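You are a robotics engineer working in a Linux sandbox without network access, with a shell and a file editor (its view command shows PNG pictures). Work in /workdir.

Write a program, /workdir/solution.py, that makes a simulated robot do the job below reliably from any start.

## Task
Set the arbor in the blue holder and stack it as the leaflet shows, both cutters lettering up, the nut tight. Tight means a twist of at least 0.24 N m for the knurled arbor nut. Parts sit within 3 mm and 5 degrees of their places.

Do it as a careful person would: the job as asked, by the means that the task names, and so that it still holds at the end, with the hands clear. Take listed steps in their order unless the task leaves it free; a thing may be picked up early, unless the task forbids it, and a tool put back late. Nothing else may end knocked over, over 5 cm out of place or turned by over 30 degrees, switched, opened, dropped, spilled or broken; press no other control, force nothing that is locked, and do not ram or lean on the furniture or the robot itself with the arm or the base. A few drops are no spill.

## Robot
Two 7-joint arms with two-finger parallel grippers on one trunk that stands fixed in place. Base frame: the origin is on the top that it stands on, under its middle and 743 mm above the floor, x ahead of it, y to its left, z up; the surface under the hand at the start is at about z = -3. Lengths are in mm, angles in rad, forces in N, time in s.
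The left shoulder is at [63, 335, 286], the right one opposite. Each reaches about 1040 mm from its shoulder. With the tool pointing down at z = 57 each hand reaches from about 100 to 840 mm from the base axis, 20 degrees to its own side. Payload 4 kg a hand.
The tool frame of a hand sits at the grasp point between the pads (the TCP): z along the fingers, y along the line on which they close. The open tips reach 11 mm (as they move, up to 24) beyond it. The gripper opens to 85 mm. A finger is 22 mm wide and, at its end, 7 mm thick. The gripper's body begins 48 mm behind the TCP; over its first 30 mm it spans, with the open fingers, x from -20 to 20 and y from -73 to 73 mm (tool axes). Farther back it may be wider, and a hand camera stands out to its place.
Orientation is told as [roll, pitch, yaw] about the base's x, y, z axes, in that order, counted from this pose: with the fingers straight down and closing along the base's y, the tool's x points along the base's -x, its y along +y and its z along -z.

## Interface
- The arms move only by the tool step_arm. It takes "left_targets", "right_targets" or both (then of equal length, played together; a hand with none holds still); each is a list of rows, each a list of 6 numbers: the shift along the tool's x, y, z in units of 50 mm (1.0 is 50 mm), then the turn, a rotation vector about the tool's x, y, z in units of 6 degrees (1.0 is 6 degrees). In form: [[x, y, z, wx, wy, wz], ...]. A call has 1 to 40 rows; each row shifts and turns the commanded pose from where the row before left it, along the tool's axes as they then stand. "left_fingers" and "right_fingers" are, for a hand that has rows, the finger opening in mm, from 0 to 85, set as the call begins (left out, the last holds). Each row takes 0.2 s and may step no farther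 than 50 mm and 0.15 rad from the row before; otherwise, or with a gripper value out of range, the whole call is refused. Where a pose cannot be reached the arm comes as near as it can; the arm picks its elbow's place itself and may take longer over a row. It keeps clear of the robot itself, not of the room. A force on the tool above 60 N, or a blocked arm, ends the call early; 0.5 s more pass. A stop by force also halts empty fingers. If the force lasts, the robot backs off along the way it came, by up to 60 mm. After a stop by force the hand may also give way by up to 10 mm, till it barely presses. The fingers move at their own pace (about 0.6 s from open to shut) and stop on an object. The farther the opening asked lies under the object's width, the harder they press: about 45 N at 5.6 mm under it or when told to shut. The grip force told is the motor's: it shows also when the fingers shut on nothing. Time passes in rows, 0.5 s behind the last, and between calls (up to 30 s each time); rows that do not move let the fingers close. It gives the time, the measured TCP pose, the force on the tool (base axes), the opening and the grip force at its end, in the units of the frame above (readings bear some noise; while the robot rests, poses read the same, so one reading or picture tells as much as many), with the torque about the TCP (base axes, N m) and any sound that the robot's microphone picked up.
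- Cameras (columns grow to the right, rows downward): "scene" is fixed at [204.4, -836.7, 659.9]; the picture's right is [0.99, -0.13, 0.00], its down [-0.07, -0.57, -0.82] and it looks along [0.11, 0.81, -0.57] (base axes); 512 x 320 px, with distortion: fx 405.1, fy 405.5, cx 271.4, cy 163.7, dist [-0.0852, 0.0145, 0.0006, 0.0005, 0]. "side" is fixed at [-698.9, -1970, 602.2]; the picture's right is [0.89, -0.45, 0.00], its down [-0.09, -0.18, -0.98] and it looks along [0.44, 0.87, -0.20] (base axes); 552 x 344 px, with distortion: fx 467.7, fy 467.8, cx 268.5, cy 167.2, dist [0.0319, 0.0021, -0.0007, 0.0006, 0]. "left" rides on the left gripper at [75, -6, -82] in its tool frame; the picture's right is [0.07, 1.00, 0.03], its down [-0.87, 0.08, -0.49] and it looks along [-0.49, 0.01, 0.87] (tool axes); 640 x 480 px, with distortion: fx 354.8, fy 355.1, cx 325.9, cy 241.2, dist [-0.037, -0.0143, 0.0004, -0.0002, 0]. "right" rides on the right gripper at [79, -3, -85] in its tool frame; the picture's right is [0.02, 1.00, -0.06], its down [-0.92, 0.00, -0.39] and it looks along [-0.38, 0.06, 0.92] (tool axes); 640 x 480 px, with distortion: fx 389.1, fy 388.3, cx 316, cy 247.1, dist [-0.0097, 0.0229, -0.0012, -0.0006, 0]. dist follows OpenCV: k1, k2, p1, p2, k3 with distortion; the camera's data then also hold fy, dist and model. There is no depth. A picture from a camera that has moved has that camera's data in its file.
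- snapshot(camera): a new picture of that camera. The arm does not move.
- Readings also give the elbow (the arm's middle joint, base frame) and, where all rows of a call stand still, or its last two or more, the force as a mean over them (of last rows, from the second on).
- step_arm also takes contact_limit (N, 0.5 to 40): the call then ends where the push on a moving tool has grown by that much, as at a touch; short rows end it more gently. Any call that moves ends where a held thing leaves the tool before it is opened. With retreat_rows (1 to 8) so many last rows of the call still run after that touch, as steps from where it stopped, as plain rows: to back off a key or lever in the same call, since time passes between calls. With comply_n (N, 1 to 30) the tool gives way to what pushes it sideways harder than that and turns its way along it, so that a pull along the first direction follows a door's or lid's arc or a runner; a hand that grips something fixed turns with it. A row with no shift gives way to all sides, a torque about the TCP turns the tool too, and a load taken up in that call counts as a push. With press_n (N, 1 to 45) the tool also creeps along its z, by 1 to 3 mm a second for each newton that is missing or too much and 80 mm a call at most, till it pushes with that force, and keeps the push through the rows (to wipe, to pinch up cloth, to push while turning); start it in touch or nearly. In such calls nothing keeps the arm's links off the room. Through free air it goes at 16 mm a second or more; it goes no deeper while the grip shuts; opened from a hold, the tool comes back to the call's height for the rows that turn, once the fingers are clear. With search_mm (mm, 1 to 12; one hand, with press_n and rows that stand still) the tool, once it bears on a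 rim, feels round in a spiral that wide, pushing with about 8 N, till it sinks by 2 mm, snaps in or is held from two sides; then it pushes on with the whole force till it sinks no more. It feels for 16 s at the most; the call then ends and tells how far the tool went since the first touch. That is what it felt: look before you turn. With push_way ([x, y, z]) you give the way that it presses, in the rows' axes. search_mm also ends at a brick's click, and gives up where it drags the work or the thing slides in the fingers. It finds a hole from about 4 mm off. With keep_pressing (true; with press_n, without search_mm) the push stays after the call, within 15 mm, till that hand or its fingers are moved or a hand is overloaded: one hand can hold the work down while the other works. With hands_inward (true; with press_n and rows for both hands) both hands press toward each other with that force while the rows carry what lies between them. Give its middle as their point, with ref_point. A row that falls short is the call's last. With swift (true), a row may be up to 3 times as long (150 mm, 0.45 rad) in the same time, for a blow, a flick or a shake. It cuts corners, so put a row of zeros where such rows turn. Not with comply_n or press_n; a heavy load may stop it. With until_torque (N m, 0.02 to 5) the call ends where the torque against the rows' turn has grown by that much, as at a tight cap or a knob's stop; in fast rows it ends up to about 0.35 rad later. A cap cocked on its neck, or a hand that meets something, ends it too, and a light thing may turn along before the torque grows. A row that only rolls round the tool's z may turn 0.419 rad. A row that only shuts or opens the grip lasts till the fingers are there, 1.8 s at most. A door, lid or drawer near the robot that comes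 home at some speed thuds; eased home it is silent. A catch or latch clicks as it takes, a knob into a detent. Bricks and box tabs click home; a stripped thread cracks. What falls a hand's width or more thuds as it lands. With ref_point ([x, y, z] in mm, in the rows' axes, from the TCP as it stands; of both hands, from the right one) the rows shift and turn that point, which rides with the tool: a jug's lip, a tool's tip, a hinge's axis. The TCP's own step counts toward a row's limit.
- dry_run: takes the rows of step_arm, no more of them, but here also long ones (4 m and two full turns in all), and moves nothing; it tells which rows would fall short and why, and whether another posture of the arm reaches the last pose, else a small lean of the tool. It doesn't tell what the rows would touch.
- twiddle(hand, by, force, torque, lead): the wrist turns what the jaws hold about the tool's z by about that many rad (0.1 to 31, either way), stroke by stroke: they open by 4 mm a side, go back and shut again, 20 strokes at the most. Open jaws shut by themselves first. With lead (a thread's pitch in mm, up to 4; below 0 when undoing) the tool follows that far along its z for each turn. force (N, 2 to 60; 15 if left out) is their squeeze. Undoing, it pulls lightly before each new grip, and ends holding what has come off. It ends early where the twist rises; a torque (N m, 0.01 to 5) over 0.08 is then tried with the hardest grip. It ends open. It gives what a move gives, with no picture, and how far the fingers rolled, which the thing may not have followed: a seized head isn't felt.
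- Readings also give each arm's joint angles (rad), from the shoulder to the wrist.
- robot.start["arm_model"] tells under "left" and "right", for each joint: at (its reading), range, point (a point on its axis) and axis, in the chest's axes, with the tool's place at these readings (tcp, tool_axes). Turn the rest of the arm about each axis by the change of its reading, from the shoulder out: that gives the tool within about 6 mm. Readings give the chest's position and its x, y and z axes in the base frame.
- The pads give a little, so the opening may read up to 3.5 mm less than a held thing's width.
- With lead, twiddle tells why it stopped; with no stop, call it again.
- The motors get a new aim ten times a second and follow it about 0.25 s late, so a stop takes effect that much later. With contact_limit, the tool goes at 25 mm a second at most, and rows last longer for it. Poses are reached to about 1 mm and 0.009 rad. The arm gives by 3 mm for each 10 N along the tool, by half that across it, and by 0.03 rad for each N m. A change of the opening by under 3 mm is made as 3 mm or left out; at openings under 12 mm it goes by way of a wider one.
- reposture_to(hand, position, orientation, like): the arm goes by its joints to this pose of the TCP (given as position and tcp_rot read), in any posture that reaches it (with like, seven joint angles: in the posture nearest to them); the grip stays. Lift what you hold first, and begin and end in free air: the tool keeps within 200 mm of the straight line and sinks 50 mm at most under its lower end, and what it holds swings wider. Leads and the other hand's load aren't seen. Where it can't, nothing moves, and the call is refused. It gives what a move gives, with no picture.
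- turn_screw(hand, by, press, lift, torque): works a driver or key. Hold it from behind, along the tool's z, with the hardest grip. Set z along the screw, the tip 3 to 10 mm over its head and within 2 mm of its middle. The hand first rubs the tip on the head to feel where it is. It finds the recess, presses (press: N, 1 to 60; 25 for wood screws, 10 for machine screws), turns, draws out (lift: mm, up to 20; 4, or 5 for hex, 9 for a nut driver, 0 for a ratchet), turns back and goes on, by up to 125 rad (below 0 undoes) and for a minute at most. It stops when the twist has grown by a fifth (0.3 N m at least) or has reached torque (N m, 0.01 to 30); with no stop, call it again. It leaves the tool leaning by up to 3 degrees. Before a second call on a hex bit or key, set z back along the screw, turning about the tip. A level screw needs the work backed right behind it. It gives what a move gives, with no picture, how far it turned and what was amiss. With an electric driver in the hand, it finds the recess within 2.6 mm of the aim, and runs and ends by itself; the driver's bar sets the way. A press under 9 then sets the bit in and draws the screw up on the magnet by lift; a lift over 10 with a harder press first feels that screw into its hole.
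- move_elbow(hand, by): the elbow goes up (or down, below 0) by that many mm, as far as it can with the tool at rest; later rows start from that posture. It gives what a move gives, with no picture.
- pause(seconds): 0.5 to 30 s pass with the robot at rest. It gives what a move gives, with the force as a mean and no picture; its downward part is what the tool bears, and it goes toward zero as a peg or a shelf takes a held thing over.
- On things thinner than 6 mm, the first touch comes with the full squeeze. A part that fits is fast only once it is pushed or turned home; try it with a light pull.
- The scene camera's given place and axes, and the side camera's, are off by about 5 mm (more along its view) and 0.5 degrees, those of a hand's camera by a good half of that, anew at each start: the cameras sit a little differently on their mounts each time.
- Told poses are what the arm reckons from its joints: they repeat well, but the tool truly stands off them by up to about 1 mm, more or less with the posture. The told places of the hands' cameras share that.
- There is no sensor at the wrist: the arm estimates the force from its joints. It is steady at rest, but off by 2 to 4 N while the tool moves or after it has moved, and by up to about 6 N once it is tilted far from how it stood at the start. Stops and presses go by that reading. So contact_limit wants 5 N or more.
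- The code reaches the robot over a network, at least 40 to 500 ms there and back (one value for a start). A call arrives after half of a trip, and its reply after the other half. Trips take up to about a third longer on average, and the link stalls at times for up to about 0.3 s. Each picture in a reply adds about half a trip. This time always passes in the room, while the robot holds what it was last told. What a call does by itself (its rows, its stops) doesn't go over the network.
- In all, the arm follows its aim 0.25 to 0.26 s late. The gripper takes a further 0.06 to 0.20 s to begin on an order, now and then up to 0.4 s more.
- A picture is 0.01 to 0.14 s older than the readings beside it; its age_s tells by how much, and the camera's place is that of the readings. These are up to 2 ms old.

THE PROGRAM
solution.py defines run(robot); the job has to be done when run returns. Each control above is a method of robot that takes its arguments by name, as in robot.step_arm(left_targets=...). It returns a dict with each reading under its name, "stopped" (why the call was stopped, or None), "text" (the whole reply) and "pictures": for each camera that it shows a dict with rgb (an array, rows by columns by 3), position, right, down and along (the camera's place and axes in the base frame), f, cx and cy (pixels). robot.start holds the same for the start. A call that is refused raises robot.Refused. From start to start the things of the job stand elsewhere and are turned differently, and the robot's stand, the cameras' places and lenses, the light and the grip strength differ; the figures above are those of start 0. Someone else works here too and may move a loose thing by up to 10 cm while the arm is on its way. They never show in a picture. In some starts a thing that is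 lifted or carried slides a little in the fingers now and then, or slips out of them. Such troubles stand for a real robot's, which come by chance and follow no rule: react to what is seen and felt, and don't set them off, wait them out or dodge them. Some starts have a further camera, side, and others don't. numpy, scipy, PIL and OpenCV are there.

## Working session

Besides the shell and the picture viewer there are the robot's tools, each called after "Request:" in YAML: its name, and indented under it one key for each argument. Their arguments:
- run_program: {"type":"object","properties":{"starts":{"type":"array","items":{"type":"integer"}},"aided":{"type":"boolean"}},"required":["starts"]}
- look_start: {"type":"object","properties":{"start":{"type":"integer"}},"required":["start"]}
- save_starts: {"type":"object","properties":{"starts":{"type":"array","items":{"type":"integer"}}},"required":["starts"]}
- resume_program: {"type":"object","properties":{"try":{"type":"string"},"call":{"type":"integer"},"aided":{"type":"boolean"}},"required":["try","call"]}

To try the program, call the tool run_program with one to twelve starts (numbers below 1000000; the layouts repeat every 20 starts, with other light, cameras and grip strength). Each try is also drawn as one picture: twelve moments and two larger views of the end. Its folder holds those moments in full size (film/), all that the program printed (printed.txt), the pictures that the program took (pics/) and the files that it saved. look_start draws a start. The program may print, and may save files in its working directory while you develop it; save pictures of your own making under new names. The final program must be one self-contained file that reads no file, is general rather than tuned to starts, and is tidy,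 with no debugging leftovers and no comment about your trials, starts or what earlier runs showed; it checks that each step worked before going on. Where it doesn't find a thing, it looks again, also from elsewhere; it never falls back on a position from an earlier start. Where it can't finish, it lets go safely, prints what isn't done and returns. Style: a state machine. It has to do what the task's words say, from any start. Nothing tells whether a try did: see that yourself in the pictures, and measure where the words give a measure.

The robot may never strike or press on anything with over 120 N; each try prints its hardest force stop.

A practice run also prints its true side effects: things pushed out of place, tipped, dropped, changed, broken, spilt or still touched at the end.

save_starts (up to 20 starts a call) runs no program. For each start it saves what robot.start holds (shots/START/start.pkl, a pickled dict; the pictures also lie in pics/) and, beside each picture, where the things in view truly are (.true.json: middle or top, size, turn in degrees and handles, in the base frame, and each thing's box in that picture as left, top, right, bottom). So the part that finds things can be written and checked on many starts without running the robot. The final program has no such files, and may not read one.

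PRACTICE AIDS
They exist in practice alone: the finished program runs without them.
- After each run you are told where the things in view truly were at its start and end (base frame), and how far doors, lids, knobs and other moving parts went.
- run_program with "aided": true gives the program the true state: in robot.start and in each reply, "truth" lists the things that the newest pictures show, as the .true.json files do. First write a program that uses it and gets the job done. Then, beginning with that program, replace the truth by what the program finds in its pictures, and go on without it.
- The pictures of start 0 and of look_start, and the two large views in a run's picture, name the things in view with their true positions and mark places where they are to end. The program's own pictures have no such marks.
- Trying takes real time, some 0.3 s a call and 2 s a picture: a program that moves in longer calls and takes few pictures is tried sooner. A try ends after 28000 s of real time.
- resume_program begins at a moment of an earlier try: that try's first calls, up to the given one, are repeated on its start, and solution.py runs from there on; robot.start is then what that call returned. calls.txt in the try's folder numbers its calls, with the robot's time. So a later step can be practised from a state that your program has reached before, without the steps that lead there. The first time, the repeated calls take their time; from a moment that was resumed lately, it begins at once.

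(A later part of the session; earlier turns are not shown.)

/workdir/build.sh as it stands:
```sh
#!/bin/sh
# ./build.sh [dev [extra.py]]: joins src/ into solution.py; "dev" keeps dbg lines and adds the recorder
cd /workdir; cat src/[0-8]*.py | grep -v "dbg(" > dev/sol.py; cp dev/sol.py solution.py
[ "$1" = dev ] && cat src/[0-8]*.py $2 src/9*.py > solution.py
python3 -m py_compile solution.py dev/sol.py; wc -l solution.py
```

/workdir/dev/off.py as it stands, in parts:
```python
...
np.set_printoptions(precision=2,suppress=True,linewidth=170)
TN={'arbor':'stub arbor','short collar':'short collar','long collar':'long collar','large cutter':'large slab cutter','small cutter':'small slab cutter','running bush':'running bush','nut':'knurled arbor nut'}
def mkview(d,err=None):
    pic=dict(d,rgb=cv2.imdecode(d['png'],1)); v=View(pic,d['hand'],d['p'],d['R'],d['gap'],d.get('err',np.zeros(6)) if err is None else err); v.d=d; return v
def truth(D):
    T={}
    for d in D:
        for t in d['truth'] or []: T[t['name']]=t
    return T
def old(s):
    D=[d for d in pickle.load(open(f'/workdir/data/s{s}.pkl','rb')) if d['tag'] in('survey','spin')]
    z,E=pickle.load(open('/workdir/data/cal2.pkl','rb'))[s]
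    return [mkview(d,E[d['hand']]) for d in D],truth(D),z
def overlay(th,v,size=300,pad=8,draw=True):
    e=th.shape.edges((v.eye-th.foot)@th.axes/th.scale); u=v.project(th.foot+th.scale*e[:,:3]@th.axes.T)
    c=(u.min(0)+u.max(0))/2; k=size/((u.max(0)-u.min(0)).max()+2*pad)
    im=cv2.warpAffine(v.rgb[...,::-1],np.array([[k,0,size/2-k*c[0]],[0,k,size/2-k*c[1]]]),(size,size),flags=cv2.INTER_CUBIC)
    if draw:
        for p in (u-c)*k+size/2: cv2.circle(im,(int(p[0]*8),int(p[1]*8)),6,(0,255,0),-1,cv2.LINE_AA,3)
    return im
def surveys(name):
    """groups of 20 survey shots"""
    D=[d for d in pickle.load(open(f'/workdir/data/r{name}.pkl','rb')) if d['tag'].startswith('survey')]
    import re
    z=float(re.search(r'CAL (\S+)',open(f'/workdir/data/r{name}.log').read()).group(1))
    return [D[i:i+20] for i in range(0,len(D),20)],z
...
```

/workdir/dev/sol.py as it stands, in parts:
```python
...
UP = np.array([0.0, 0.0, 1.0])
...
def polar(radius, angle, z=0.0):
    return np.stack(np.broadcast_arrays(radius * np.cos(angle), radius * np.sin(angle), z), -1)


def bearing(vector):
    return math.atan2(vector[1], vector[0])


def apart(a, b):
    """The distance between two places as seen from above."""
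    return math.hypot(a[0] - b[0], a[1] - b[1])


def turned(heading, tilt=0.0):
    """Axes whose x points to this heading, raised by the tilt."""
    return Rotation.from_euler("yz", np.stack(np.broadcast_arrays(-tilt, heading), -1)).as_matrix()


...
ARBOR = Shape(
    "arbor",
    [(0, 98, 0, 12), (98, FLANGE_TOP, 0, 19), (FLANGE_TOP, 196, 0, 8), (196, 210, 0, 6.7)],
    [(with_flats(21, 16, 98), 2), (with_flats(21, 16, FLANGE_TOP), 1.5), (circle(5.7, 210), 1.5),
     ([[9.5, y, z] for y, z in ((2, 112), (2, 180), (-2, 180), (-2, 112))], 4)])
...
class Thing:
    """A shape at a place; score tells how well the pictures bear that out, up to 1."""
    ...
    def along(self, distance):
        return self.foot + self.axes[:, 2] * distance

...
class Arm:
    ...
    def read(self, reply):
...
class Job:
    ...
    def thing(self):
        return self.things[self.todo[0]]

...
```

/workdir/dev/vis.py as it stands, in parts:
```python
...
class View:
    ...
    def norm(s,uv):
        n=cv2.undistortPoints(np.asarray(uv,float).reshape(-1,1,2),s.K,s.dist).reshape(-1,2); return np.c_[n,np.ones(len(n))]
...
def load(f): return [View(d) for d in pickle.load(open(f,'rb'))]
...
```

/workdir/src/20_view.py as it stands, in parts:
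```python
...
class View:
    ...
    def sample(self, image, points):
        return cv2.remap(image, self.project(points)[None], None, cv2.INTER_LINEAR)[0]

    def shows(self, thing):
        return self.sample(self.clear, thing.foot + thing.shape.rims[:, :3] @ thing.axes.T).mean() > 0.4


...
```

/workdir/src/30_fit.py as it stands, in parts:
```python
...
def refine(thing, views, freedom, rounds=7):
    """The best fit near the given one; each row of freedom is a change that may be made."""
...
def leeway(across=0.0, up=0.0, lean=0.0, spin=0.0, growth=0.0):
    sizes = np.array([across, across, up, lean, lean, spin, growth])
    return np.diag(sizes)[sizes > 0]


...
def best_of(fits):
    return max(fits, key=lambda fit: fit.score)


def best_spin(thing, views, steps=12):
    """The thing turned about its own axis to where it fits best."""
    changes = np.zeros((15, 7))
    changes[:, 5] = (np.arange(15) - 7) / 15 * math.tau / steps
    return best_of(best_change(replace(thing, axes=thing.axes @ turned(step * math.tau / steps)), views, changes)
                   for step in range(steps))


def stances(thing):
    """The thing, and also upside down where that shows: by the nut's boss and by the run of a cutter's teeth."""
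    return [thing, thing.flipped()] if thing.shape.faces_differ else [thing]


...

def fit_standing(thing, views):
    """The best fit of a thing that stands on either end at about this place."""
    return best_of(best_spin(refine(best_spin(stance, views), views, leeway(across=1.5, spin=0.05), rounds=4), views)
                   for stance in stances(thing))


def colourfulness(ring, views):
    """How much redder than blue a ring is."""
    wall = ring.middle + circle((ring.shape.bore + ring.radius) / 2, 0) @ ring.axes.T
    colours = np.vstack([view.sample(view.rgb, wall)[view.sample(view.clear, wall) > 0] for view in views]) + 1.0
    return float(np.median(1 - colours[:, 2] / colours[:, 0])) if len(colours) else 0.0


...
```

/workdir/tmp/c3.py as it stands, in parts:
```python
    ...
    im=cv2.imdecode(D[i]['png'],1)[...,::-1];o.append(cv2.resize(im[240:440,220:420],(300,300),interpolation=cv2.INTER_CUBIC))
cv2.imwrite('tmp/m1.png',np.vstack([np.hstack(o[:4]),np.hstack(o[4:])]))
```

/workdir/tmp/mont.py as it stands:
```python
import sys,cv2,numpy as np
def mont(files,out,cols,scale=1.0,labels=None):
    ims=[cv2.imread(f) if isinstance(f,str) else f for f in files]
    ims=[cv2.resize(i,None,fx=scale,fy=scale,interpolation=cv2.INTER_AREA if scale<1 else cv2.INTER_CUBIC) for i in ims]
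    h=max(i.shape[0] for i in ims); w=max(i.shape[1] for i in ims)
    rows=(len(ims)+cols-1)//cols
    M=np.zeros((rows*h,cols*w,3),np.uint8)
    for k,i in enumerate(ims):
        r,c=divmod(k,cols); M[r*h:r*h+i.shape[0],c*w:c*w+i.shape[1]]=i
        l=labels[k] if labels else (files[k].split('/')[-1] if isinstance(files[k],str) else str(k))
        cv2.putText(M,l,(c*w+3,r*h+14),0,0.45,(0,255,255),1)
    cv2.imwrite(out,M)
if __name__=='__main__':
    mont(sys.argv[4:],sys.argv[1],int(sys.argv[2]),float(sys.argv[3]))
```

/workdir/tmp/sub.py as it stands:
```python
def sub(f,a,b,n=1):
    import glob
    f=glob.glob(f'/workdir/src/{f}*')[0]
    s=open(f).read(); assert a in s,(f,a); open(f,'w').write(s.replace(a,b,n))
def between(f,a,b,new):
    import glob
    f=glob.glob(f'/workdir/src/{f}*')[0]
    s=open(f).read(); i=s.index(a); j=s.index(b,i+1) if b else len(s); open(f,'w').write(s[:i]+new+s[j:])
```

```bash
cd /workdir && PYTHONPATH=tmp python3 - <<'E'
from sub import *
sub('30','''def fit_standing(''','''def key_side(arbor, views):
    """The arbor, turned by half a turn if its dark key shows on the other side."""
    def evidence(thing):
        total = 0.0
        for view in views:
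            way = (view.eye - thing.middle) @ thing.axes
            if abs(bearing(way)) < 1.2:
                beside = -math.copysign(0.7, way[1]) + bearing(way)
                strips = [thing.foot + polar(radius, angle, np.arange(125, 176, 2.0)) @ thing.axes.T
                          for radius, angle in ((9.3, 0), (8, beside))]
                seen = view.sample(view.clear, strips[0]) * view.sample(view.clear, strips[1])
                key, spindle = (np.log(view.sample(view.rgb, strip).mean(1) + 5) for strip in strips)
                total += (seen * (spindle - key - 0.3)).sum() / (way @ way)
        return total

    return max((arbor, replace(arbor, axes=arbor.axes * [-1, -1, 1])), key=evidence)


def fit_standing(''')
between('30','    return best_of(best_spin(refine(best_spin(stance','def colourfulness','''    fit = best_of(best_spin(refine(best_spin(stance, views), views, leeway(across=1.5, spin=0.05), rounds=4), views)
                  for stance in stances(thing))
    return key_side(fit, views) if thing.shape is ARBOR else fit


''')
E
./build.sh dev
cat > tmp/t5.py <<'E'
import sys; sys.path.insert(0,'dev')
from off import *
def contrasts(thing,views):
    o=[]
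    for view in views:
        way = (view.eye - thing.middle) @ thing.axes
        if abs(bearing(way)) < 1.2:
            beside = -math.copysign(0.7, way[1]) + bearing(way)
            strips = [thing.foot + polar(radius, angle, np.arange(125, 176, 2.0)) @ thing.axes.T for radius, angle in ((9.3, 0), (8, beside))]
            seen = view.sample(view.clear, strips[0]) * view.sample(view.clear, strips[1])
            key, spindle = (np.log(view.sample(view.rgb, strip).mean(1) + 5) for strip in strips)
            if seen.sum()>5:o.append((spindle-key)[seen>0].mean())
    return np.round(o,1)
for n in ['21','23','24','25','26','33','34','b27','b28','b29','b32','b35','b36','b37','b39']+[10,11,18,20,2]:
    if isinstance(n,int):V,T,z=old(n);C=[]
    else:
        S,z=surveys(n);T=truth(S[0]);V=[mkview(d) for d in S[0]]
        C=[mkview(d) for d in pickle.load(open(f'data/r{n}.pkl','rb')) if d['tag'] in('approach arbor','grasp arbor')][:2]
    t=T.get('stub arbor')
    if not t:continue
    th=refine(Thing(ARBOR,np.r_[t['centre'][:2],z],turned(math.radians(t['yaw']))),V,leeway(across=1));o=replace(th,axes=th.axes*[-1,-1,1])
    print(n,key_side(th,V) is th,contrasts(th,V),contrasts(o,V),'close',contrasts(th,C),contrasts(o,C))
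E
export OMP_NUM_THREADS=1 OPENBLAS_NUM_THREADS=1; python3 tmp/t5.py
```

```text
1442 solution.py
21 True [ 0.5 -0.1  0.1] [ 0.   0.  -0.3  0. ] close [0.6 0.4] []
23 True [0.] [-0.4 -0.   0.1  0.   0.   0. ] close [] [-0. -0.]
24 False [-0.3 -0.4 -0.  -0.1  0.1] [] close [] [-0.1 -0.1]
25 True [-0.3  0.6  0.  -0.   0.5] [-0.1  0.  -0.1 -0. ] close [0.8 1.2] []
26 True [ 0.3 -0.1  0. ] [ 0.1  0.1 -0.1 -0.1  0. ] close [] [0.1 0. ]
33 True [] [-0.2] close [] [0. 0.]
34 False [-0.  -0.6] [0. 0. 0.] close [-0.  0.] []
b27 False [-0.   0.  -0.3  0.5] [-0.  0.] close [] []
b28 True [0.2 0.  0. ] [-0.   0.  -0.2] close [] []
b29 True [] [-0.  -0.   0.1 -0.1  0.2  0.   0. ] close [0.7 1.2] []
b32 True [] [-0.  -0.2 -0.1] close [0.2 0. ] []
b35 True [-0.2] [-0.1 -0.1  0.   0.2] close [0.6 1. ] []
b36 True [0. 1.] [ 0.2 -0.   0. ] close [0.4 0.2] []
b37 False [ 0.   0.3 -0.2 -0.1 -0.4] [ 0.  -0.4] close [] [0.7 0.4]
b39 False [ 0.1  0.8  0.2  0.  -0.   0.1  0.1] [0.1 0.2] close [] [0.2 0.3]
10 True [ 0.2 -0.1  0.4  1.3 -0.   0.8] [] close [] []
11 True [ 0.4 -0.   0.8 -0.1  0.8] [] close [] []
18 True [-0.] [-0.  -0.   0.   0.  -0.1  0.   0. ] close [] []
20 True [-0.2  0.4  0.7  0.1  0.5] [0.] close [] []
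2 False [ 0.   0.1 -0.9] [ 0.  -0.1  0.3  0.3] close [] []
```

```bash
cd /workdir && cat > tmp/t6.py <<'E'
import sys; sys.path.insert(0,'dev')
from off import *
R=[]
for n in ['24','34','b37','b32']:
    S,z=surveys(n);T=truth(S[0]);V=[mkview(d) for d in S[0]]
    C=[mkview(d) for d in pickle.load(open(f'data/r{n}.pkl','rb')) if d['tag'] in('approach arbor','grasp arbor')][:2]
    t=T.get('stub arbor')
    th=refine(Thing(ARBOR,np.r_[t['centre'][:2],z],turned(math.radians(t['yaw']))),V,leeway(across=1))
    b=lambda v:abs(bearing((v.eye-th.middle)@th.axes))
    vs=sorted([v for v in V if v.shows(th) and v.sample(v.clear,th.along(180)[None])[0]],key=b)
    vs=[vs[int(i)] for i in np.linspace(0,len(vs)-1,4)]+C
    o=[]
    for v in vs:
        im=overlay(th,v,220,draw=False);cv2.putText(im,f'{n} {math.degrees(b(v)):.0f}',(3,12),0,.4,(0,255,255));o.append(im)
    R.append(np.hstack(o))
cv2.imwrite('tmp/m1.png',np.vstack(R))
E
python3 tmp/t6.py
```

```text
(no output)
```

View /workdir/tmp/m1.png

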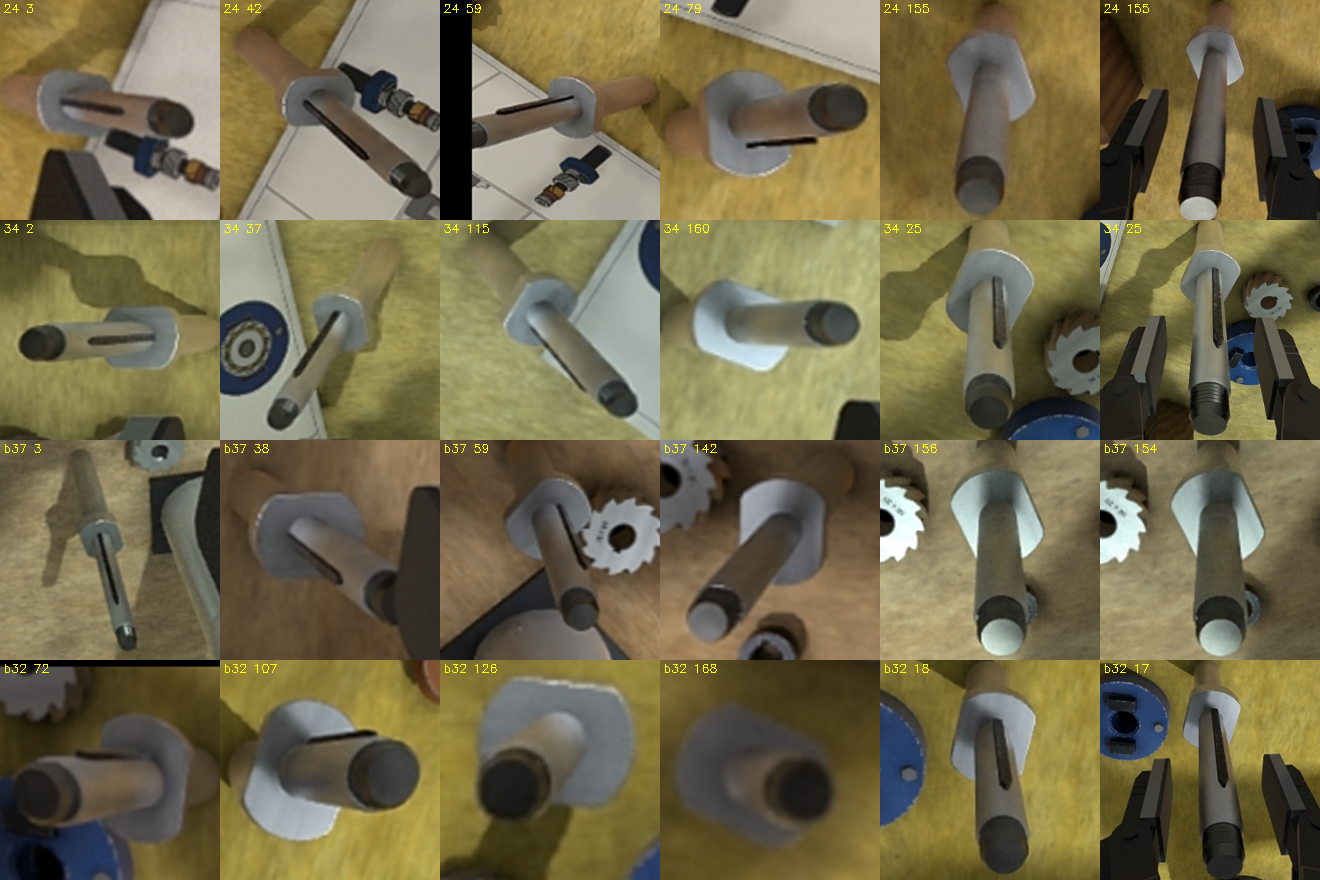

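```bash
cd /workdir && PYTHONPATH=tmp python3 - <<'E'
from sub import *
between('30','def key_side','def fit_standing','''def key_darkness(arbor, view):
    """Above 0 if the view shows a dark line where the key should be, below 0 if it shows none."""
    way = (view.eye - arbor.middle) @ arbor.axes
    across = polar(np.arange(-12, 13) / 2, bearing(way) + math.pi / 2)
    strips = arbor.foot + (polar(9, 0, np.arange(120, 175, 2.0))[:, None] + across).reshape(-1, 3) @ arbor.axes.T
    if abs(bearing(way)) > 1.2 or apart(way, UP) < 0.12 * way[2] or not view.sample(view.clear, strips).all():
        return 0.0
    light = np.log(view.sample(view.rgb, strips).mean(1) + 5).reshape(-1, len(across)).mean(0)
    valley = (np.minimum(light[:-14], light[14:]) - light[7:-7]).max()
    return (valley - 0.2) / np.linalg.norm(way)


def key_side(arbor, views):
    """The arbor, turned by half a turn if its key shows on the other side."""
    return max((arbor, replace(arbor, axes=arbor.axes * [-1, -1, 1])),
               key=lambda thing: sum(key_darkness(thing, view) for view in views))


''')
s=open('/workdir/tmp/t5.py').read()
i=s.index('def contrasts');j=s.index('for n in')
s=s[:i]+'''def contrasts(thing,views):
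    return np.round([k*np.linalg.norm(v.eye-thing.middle)+.2 for v in views if (k:=key_darkness(thing,v))],1)
'''+s[j:]
open('/workdir/tmp/t5.py','w').write(s)
E
./build.sh dev; export OMP_NUM_THREADS=1 OPENBLAS_NUM_THREADS=1; python3 tmp/t5.py
```

```text
1442 solution.py
21 True [ 0.8  0.6 -0.1] [ 0.1 -0.   0.2  0.1] close [1.1 1.4] []
23 True [-0.1] [-0.1 -0.1  0.1  0.1  0.1  0. ] close [] [0. 0.]
24 True [1.1 1.8 0. ] [] close [] [0.2 0.4]
25 True [0.7 0.7 0.2] [-0.1  0.   0. ] close [0.8 1.1] []
26 True [0.7 0.9 0.5] [0.1 0.1 0.1 0. ] close [] [-0.1 -0.1]
33 True [] [0.1] close [] [0.1 0.1]
34 True [0.8 0.6] [0.1 0.1 0.1] close [0.5 0.7] []
b27 True [-0.1  0.7  0.8  0.8] [0. 0.] close [] []
b28 True [ 0.7  0.1 -0.1] [ 0.1  0.  -0. ] close [] []
b29 True [] [-0.   0.1  0.1  0.   0.1  0.1  0.1] close [0.8 1.2] []
b32 True [] [-0.1 -0.1] close [0.6 1. ] []
b35 True [0.8] [-0.1 -0.   0.1  0. ] close [0.5 0.9] []
b36 True [] [-0.1  0.   0. ] close [0.7 1.1] []
b37 True [-0.   1.2 -0.2  0.5  0. ] [ 0. -0.] close [] [-0.1 -0. ]
b39 True [ 1.3  0.9  0.7  0.8 -0.   0.2] [0.2 0.1] close [] [0.1 0.1]
10 True [1.6 1.7 1.1] [] close [] []
11 True [0.7 0.9 0.9 0.8 0.9] [] close [] []
18 True [0.7] [ 0.  -0.1 -0.   0.1 -0.1 -0.  -0. ] close [] []
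20 True [0.4 0.6 1.  0.9 1. ] [] close [] []
2 True [1.1 1.3] [0.2 0.2 0.1 0.1] close [] []
```

```bash
cd /workdir && wc -l src/*.py && cat src/00_head.py src/10_shapes.py src/20_view.py
```

```text
   54 src/00_head.py
  177 src/10_shapes.py
  119 src/20_view.py
  277 src/30_fit.py
  170 src/40_arm.py
  149 src/50_room.py
  139 src/60_grip.py
  323 src/80_job.py
   34 src/99_dev.py
 1442 total
"""Set a stub arbor in its holder, stack the cutter gang on it and tighten the nut.

Lengths are in mm, angles in rad, and places in the robot's base frame.
"""
import copy
import itertools
import math
from dataclasses import dataclass, replace
from functools import cached_property

import cv2
import numpy as np
from scipy import ndimage
from scipy.optimize import least_squares, linear_sum_assignment
from scipy.spatial.distance import cdist
from scipy.spatial.transform import Rotation

UP = np.array([0.0, 0.0, 1.0])
TOOL_DOWN = np.diag([-1.0, 1.0, -1.0])


class Trouble(Exception):
    """A step did not come out as it should."""


def wrap(angle):
    return (angle + math.pi) % math.tau - math.pi


def polar(radius, angle, z=0.0):
    return np.stack(np.broadcast_arrays(radius * np.cos(angle), radius * np.sin(angle), z), -1)


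def bearing(vector):
    return math.atan2(vector[1], vector[0])


def apart(a, b):
    """The distance between two places as seen from above."""
    return math.hypot(a[0] - b[0], a[1] - b[1])


def turned(heading, tilt=0.0):
    """Axes whose x points to this heading, raised by the tilt."""
    return Rotation.from_euler("yz", np.stack(np.broadcast_arrays(-tilt, heading), -1)).as_matrix()


def finger_reach(gap):
    """How far the fingertips stand beyond the TCP at this opening."""
    return float(np.interp(gap, [0, 28, 44, 60, 85], [24, 23.6, 21.9, 18.9, 10.7]))


def blur(image, sigma):
    return cv2.GaussianBlur(image, (0, 0), sigma)


# ---------------------------------------------------------------- the things of the job

def circle(radius, z):
    return polar(radius, np.linspace(0, math.tau, 49), z)


def with_flats(radius, half_width, z):
    line = circle(radius, z)
    line[:, 1] = np.clip(line[:, 1], -half_width, half_width)
    return line


def keyed_bore(radius, z):
    half_width, depth = 2.1, 10.1
    start = math.asin(half_width / radius)
    arc = polar(radius, np.linspace(start, math.tau - start, 40), z)
    return np.vstack([arc, [[depth, -half_width, z], [depth, half_width, z]], arc[:1]])


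def toothed(radius, height, count, first_angle, depth, twist):
    """A cutter's outline on both faces and the edges of its helical teeth."""
    shares = np.add.outer(np.arange(count), [0, 0.04, 0.35, 0.7]).ravel() / count
    angles = np.r_[shares, 1] * math.tau + first_angle
    radii = np.resize(radius - depth * np.array([1, 0, 0.17, 0.58]), len(angles))
    helix = np.linspace(0, 1, 6)
    return ([polar(radii, angles, height), polar(radii, angles + twist, 0)]
            + [polar(radius, angle + twist * helix, height * (1 - helix)) for angle in angles[1::4]])


def edge_points(line, spacing):
    """Evenly spaced points of a line in space, each followed by the line's direction there."""
    run = np.r_[0, np.cumsum(np.linalg.norm(np.diff(line, axis=0), axis=1))]
    at = np.linspace(0, run[-1], max(2, round(run[-1] / spacing)) + 1)
    ends = np.stack([np.interp(at, run, column) for column in line.T], 1)
    steps = np.diff(ends, axis=0)
    return np.hstack([ends[:-1] + steps / 2, steps / np.linalg.norm(steps, axis=1)[:, None]])


class Shape:
    """A turned thing in its own frame: z along its axis from its foot, x toward its key."""
    keyed, faces_differ, teeth, colours = True, False, (), ()

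    def __init__(self, name, tubes, lines):
        self.name = name
        self.tubes = tubes  # (bottom, top, inner radius, outer radius)
        self.height = max(tube[1] for tube in tubes)
        self.radius = max(tube[3] for tube in tubes)
        self.rims = np.vstack([edge_points(np.array(line, float), gap) for line, gap in lines])

    def edges(self, eye):
        """The points of the rims and outlines that show from this eye."""
        found = [self.rims]
        for bottom, top, _, radius in self.tubes:
            if apart(eye, UP) > 3 * radius:
                for side in (-1, 1):
                    angle = bearing(eye) + side * math.acos(radius / apart(eye, UP))
                    found.append(edge_points(polar(radius, angle, [bottom, top]), 2 + self.height / 70))
        points = np.vstack(found)
        rays = eye - points[:, :3]
        rays /= np.linalg.norm(rays, axis=1)[:, None]
        probes = points[:, None, :3] + rays[:, None] * np.geomspace(1, 2 * self.height, 24)[:, None]
        r, z = np.hypot(probes[..., 0], probes[..., 1]), probes[..., 2]
        hidden = np.zeros(len(points), bool)
        for bottom, top, inner, outer in self.tubes:
            hidden |= ((bottom < z) & (z < top) & (inner < r) & (r < outer - 0.3)).any(1)
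        return points[~hidden]


class Ring(Shape):
    def __init__(self, name, diameter, height, bore=8.2, keyed=False, teeth=(), boss=(), colours=()):
        radius = diameter / 2
        self.bore, self.keyed, self.teeth, self.colours = bore, keyed, teeth, colours
        self.faces_differ = bool(teeth or boss)
        tubes = [(0, boss[1], bore, boss[0] / 2), (boss[1], height, bore, radius)] if boss else [(0, height, bore, radius)]
        lines = [(keyed_bore(bore, z) if keyed else circle(bore, z), 1) for z in (0, height)]
        if teeth:
            lines += zip(toothed(radius, height, *teeth), [1.8, 1.8] + [4] * teeth[0])
        else:
            lines += [(circle(tube[3], z), 1.8) for tube in tubes for z in tube[:2]]
        super().__init__(name, tubes, lines)


FLANGE_TOP = 110
ARBOR_SINKS = 72  # how far the arbor's foot lies under the bench's top once it is seated
PITCH = 1.5
ARBOR = Shape(
    "arbor",
    [(0, 98, 0, 12), (98, FLANGE_TOP, 0, 19), (FLANGE_TOP, 196, 0, 8), (196, 210, 0, 6.7)],
    [(with_flats(21, 16, 98), 2), (with_flats(21, 16, FLANGE_TOP), 1.5), (circle(5.7, 210), 1.5),
     ([[9.5, y, z] for y, z in ((2, 112), (2, 180), (-2, 180), (-2, 112))], 4)])
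HOLDER = Shape(
    "holder", [(0, 24, 12.5, 42)],
    [(circle(42, 0), 4), (circle(42, 24), 4), (circle(14.5, 24), 2)]
    + [(circle(4.5, 28) + [33.5 * side, 0, 0], 1.5) for side in (-1, 1)]
    + [([[x, y * side, 35] for x, y in ((12, 16.5), (12, 28), (-12, 28), (-12, 16.5), (12, 16.5))], 2)
       for side in (-1, 1)])
NUT = Ring("nut", 34, 17, bore=7.2, boss=(26, 6), colours=(-1, 0.33))
RINGS = [  # in the leaflet's order, from the flange up
    Ring("short collar", 28, 12, keyed=True),
    Ring("large cutter", 50, 25, keyed=True, teeth=(12, -0.015, 4.0, -0.5)),
    Ring("long collar", 28, 19, keyed=True),
    Ring("small cutter", 40, 20, keyed=True, teeth=(10, 0.035, 3.3, 0.6)),
    Ring("running bush", 34, 14, colours=(0.33, 1)),
    NUT,
]


@dataclass
class Thing:
    """A shape at a place; score tells how well the pictures bear that out, up to 1."""
    shape: Shape
    foot: np.ndarray
    axes: np.ndarray
    scale: float = 1.0
    score: float = 0.0

    @property
    def height(self):
        return self.shape.height * self.scale

    @property
    def radius(self):
        return self.shape.radius * self.scale

    @property
    def yaw(self):
        return bearing(self.axes[:, 0])

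    @property
    def upright(self):
        return self.axes[2, 2] > 0.995

    @property
    def standing(self):
        return abs(self.axes[2, 2]) > 0.995

    @property
    def middle(self):
        return self.along(self.height / 2)

    def along(self, distance):
        return self.foot + self.axes[:, 2] * distance

    def flipped(self):
        return replace(self, foot=self.along(self.height), axes=self.axes * [1, -1, -1])

    def shifted(self, way):
        return replace(self, foot=self.foot + way)

    def resting(self, place):
        """The thing, turned as it is, with its middle over this place and its lowest point level with it."""
        return self.shifted(place - np.r_[self.middle[:2], np.vstack(self.hulls(0))[:, 2].min()])

    def hulls(self, margin):
        """For each of its tubes, points that enclose it with a margin."""
        return [self.foot + np.vstack([circle(outer + margin, bottom - margin),
                                       circle(outer + margin, top + margin)]) @ self.axes.T
                for bottom, top, _, outer in self.shape.tubes]

    def distance(self, points):
        local = (points - self.foot) @ self.axes
        r, z = np.hypot(local[..., 0], local[..., 1]), local[..., 2]
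        return np.min([np.maximum(r - outer, np.maximum(bottom - z, z - top))
                       for bottom, top, _, outer in self.shape.tubes], 0)

    def balls(self):
        return np.vstack([chain(self.along(bottom), self.along(top), outer, 2 + int((top - bottom) / 25))
                          for bottom, top, _, outer in self.shape.tubes])

    def moved(self, origin, axes):
        """Where it is when the frame that it is given in stands at this origin with these axes."""
        return replace(self, foot=origin + axes @ self.foot, axes=axes @ self.axes)

    def within(self, origin, axes):
        return self.moved(-axes.T @ origin, axes.T)


# ---------------------------------------------------------------- pictures

def edge_field(image):
    """For each pixel, the doubled angle of the edge's normal as a vector, of length 1 on a crest."""
    gx = cv2.Sobel(image, cv2.CV_32F, 1, 0, scale=1 / 8)
    gy = cv2.Sobel(image, cv2.CV_32F, 0, 1, scale=1 / 8)
    xx, yy, xy = (np.einsum("ijk,ijk->ij", a, b) for a, b in ((gx, gx), (gy, gy), (gx, gy)))
    crest = cv2.dilate(xx + yy, np.ones((3, 3))) + (1.0 + 0.015 * image[..., 0]) ** 2
    return np.dstack([(xx - yy) / crest, 2 * xy / crest])


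OPPONENT = np.array([[1 / 3, 1 / 3, 1 / 3], [1, -1, 0], [0.3, 0.3, -0.6]], np.float32)


class View:
    """A picture of a hand camera, free of distortion, with the place it was taken from."""
    stride = 1  # of a thing's edge points, every so-manyth is looked up

    def __init__(self, picture, hand, tcp, tool, gap, mount_error):
        self.hand, self.tcp, self.tool = hand, tcp, tool
        self.lens = np.array([[picture["f"], 0, picture["cx"]],
                              [0, picture.get("fy", picture["f"]), picture["cy"]], [0, 0, 1]])
        self.told_eye = np.array(picture["position"], float)
        self.told_axes = Rotation.from_matrix(
            np.array([picture["right"], picture["down"], picture["along"]]).T).as_matrix()
        self.correct(mount_error)
        rgb = np.asarray(picture["rgb"], np.uint8)
        maps = cv2.initUndistortRectifyMap(self.lens, np.array(picture.get("dist", [0.0] * 5), float),
                                           None, self.lens, rgb.shape[1::-1], cv2.CV_32FC1)
        self.rgb = cv2.remap(rgb, *maps, cv2.INTER_CUBIC, borderMode=cv2.BORDER_REPLICATE)
        self.clear = cv2.remap(np.ones(rgb.shape[:2], np.uint8), *maps, cv2.INTER_NEAREST)
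        self.mask_fingers(gap)
        self.edges = np.dstack([edge_field(self.colour()), self.clear]) * self.clear[..., None]

    def colour(self):
        """Brightness, red against green, and yellow against blue."""
        return cv2.transform(blur(self.rgb.astype(np.float32), 0.6), OPPONENT)

    def softened(self):
        """The view with its edges spread out, for fits that start from a rough guess."""
        soft = copy.copy(self)
        soft.edges, soft.stride = blur(self.edges, 1.5), 3
        return soft

    def correct(self, mount_error):
        self.eye = self.told_eye + self.tool @ mount_error[:3]
        self.axes = self.told_axes @ Rotation.from_rotvec(mount_error[3:]).as_matrix()

    def mask_fingers(self, gap):
        inner, tip = gap / 2 - 1, finger_reach(gap) + 2
        pad = [(inner, tip), (inner + 11, tip), (inner, tip - 42), (inner + 16, tip - 42)]
        links = [(inner, tip - 38), (inner + 30, tip - 38), (inner - 8, -48), (inner + 38, -48)]
        for side, outline in itertools.product((-1, 1), (pad, links)):
            corners = np.array([[x, side * y, z] for x in (-14, 14) for y, z in outline])
            self.blot(self.clear, self.tcp + corners @ self.tool.T)

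    def blot(self, mask, corners):
        cv2.fillConvexPoly(mask, cv2.convexHull(np.clip(self.project(corners), -5000, 5000).astype(np.int32)), 0)

    def project(self, points):
        seen = (points - self.eye) @ (self.axes @ self.lens.T)
        return (seen[..., :2] / np.maximum(seen[..., 2:], 1)).astype(np.float32)

    def sample(self, image, points):
        return cv2.remap(image, self.project(points)[None], None, cv2.INTER_LINEAR)[0]

    def shows(self, thing):
        return self.sample(self.clear, thing.foot + thing.shape.rims[:, :3] @ thing.axes.T).mean() > 0.4


def calibrate(views):
    """The mounting error of each hand's camera and the bench's height, from the bench's grain."""
    hands = sorted({view.hand for view in views})
    sift, matcher = cv2.SIFT_create(1500, contrastThreshold=0.008), cv2.BFMatcher()
    features = []
    for view in views:
        keys, looks = sift.detectAndCompute(cv2.cvtColor(view.rgb, cv2.COLOR_RGB2GRAY), view.clear)
        pixels = np.array([[key.pt[0] - 0.25, key.pt[1] - 0.25, 1] for key in keys]).reshape(-1, 3)
        features.append((pixels @ np.linalg.inv(view.lens).T, looks))
    owners, rays = [], []
    for i, j in itertools.combinations(range(len(views)), 2):
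        if min(len(features[i][0]), len(features[j][0])) >= 2:
            pairs = [a for a, b in matcher.knnMatch(features[i][1], features[j][1], k=2)
                     if a.distance < 0.75 * b.distance]
            for pair in sorted(pairs, key=lambda match: match.distance)[:60]:
                owners.append((i, j))
                rays.append((features[i][0][pair.queryIdx], features[j][0][pair.trainIdx]))
    owners, rays = np.array(owners, int).reshape(-1, 2), np.array(rays).reshape(-1, 2, 3)
    mount_spread = np.array([3, 3, 3, 0.006, 0.006, 0.006])

    def unpack(x):
        rows = x[1:].reshape(-1, 6)
        return x[0], dict(zip(hands, rows * mount_spread)), rows[len(hands):]

    def mismatch(x):
        bench, errors, wobble = unpack(x)
        for view in views:
            view.correct(errors[view.hand])
        eyes = (np.array([view.eye for view in views]) + wobble[:, :3] * 0.3)[owners]
        axes = Rotation.from_rotvec(wobble[:, 3:] * 0.0007).as_matrix() @ [view.axes for view in views]
        ways = np.einsum("nkij,nkj->nki", axes[owners], rays)
        spots = eyes[..., :2] + ways[..., :2] * (bench - eyes[..., 2:]) / ways[..., 2:]
        return spots[:, 0] - spots[:, 1]

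    def residuals(x, tolerance):
        error = mismatch(x)
        return np.r_[(error / np.sqrt(1 + (error ** 2).sum(1)[:, None] / tolerance ** 2)).ravel(), x[1:]]

    x = np.zeros(1 + 6 * (len(hands) + len(views)))
    for gate, tolerance in ((40, 8), (10, 2), (3, 0.8)):
        near = np.linalg.norm(mismatch(x), axis=1) < gate
        owners, rays = owners[near], rays[near]
        if len(owners) < 100:
            raise Trouble("the pictures show too little of the bench")
        x = least_squares(residuals, x, args=(tolerance,), max_nfev=6).x
    mismatch(x)
    return unpack(x)[:2]
```

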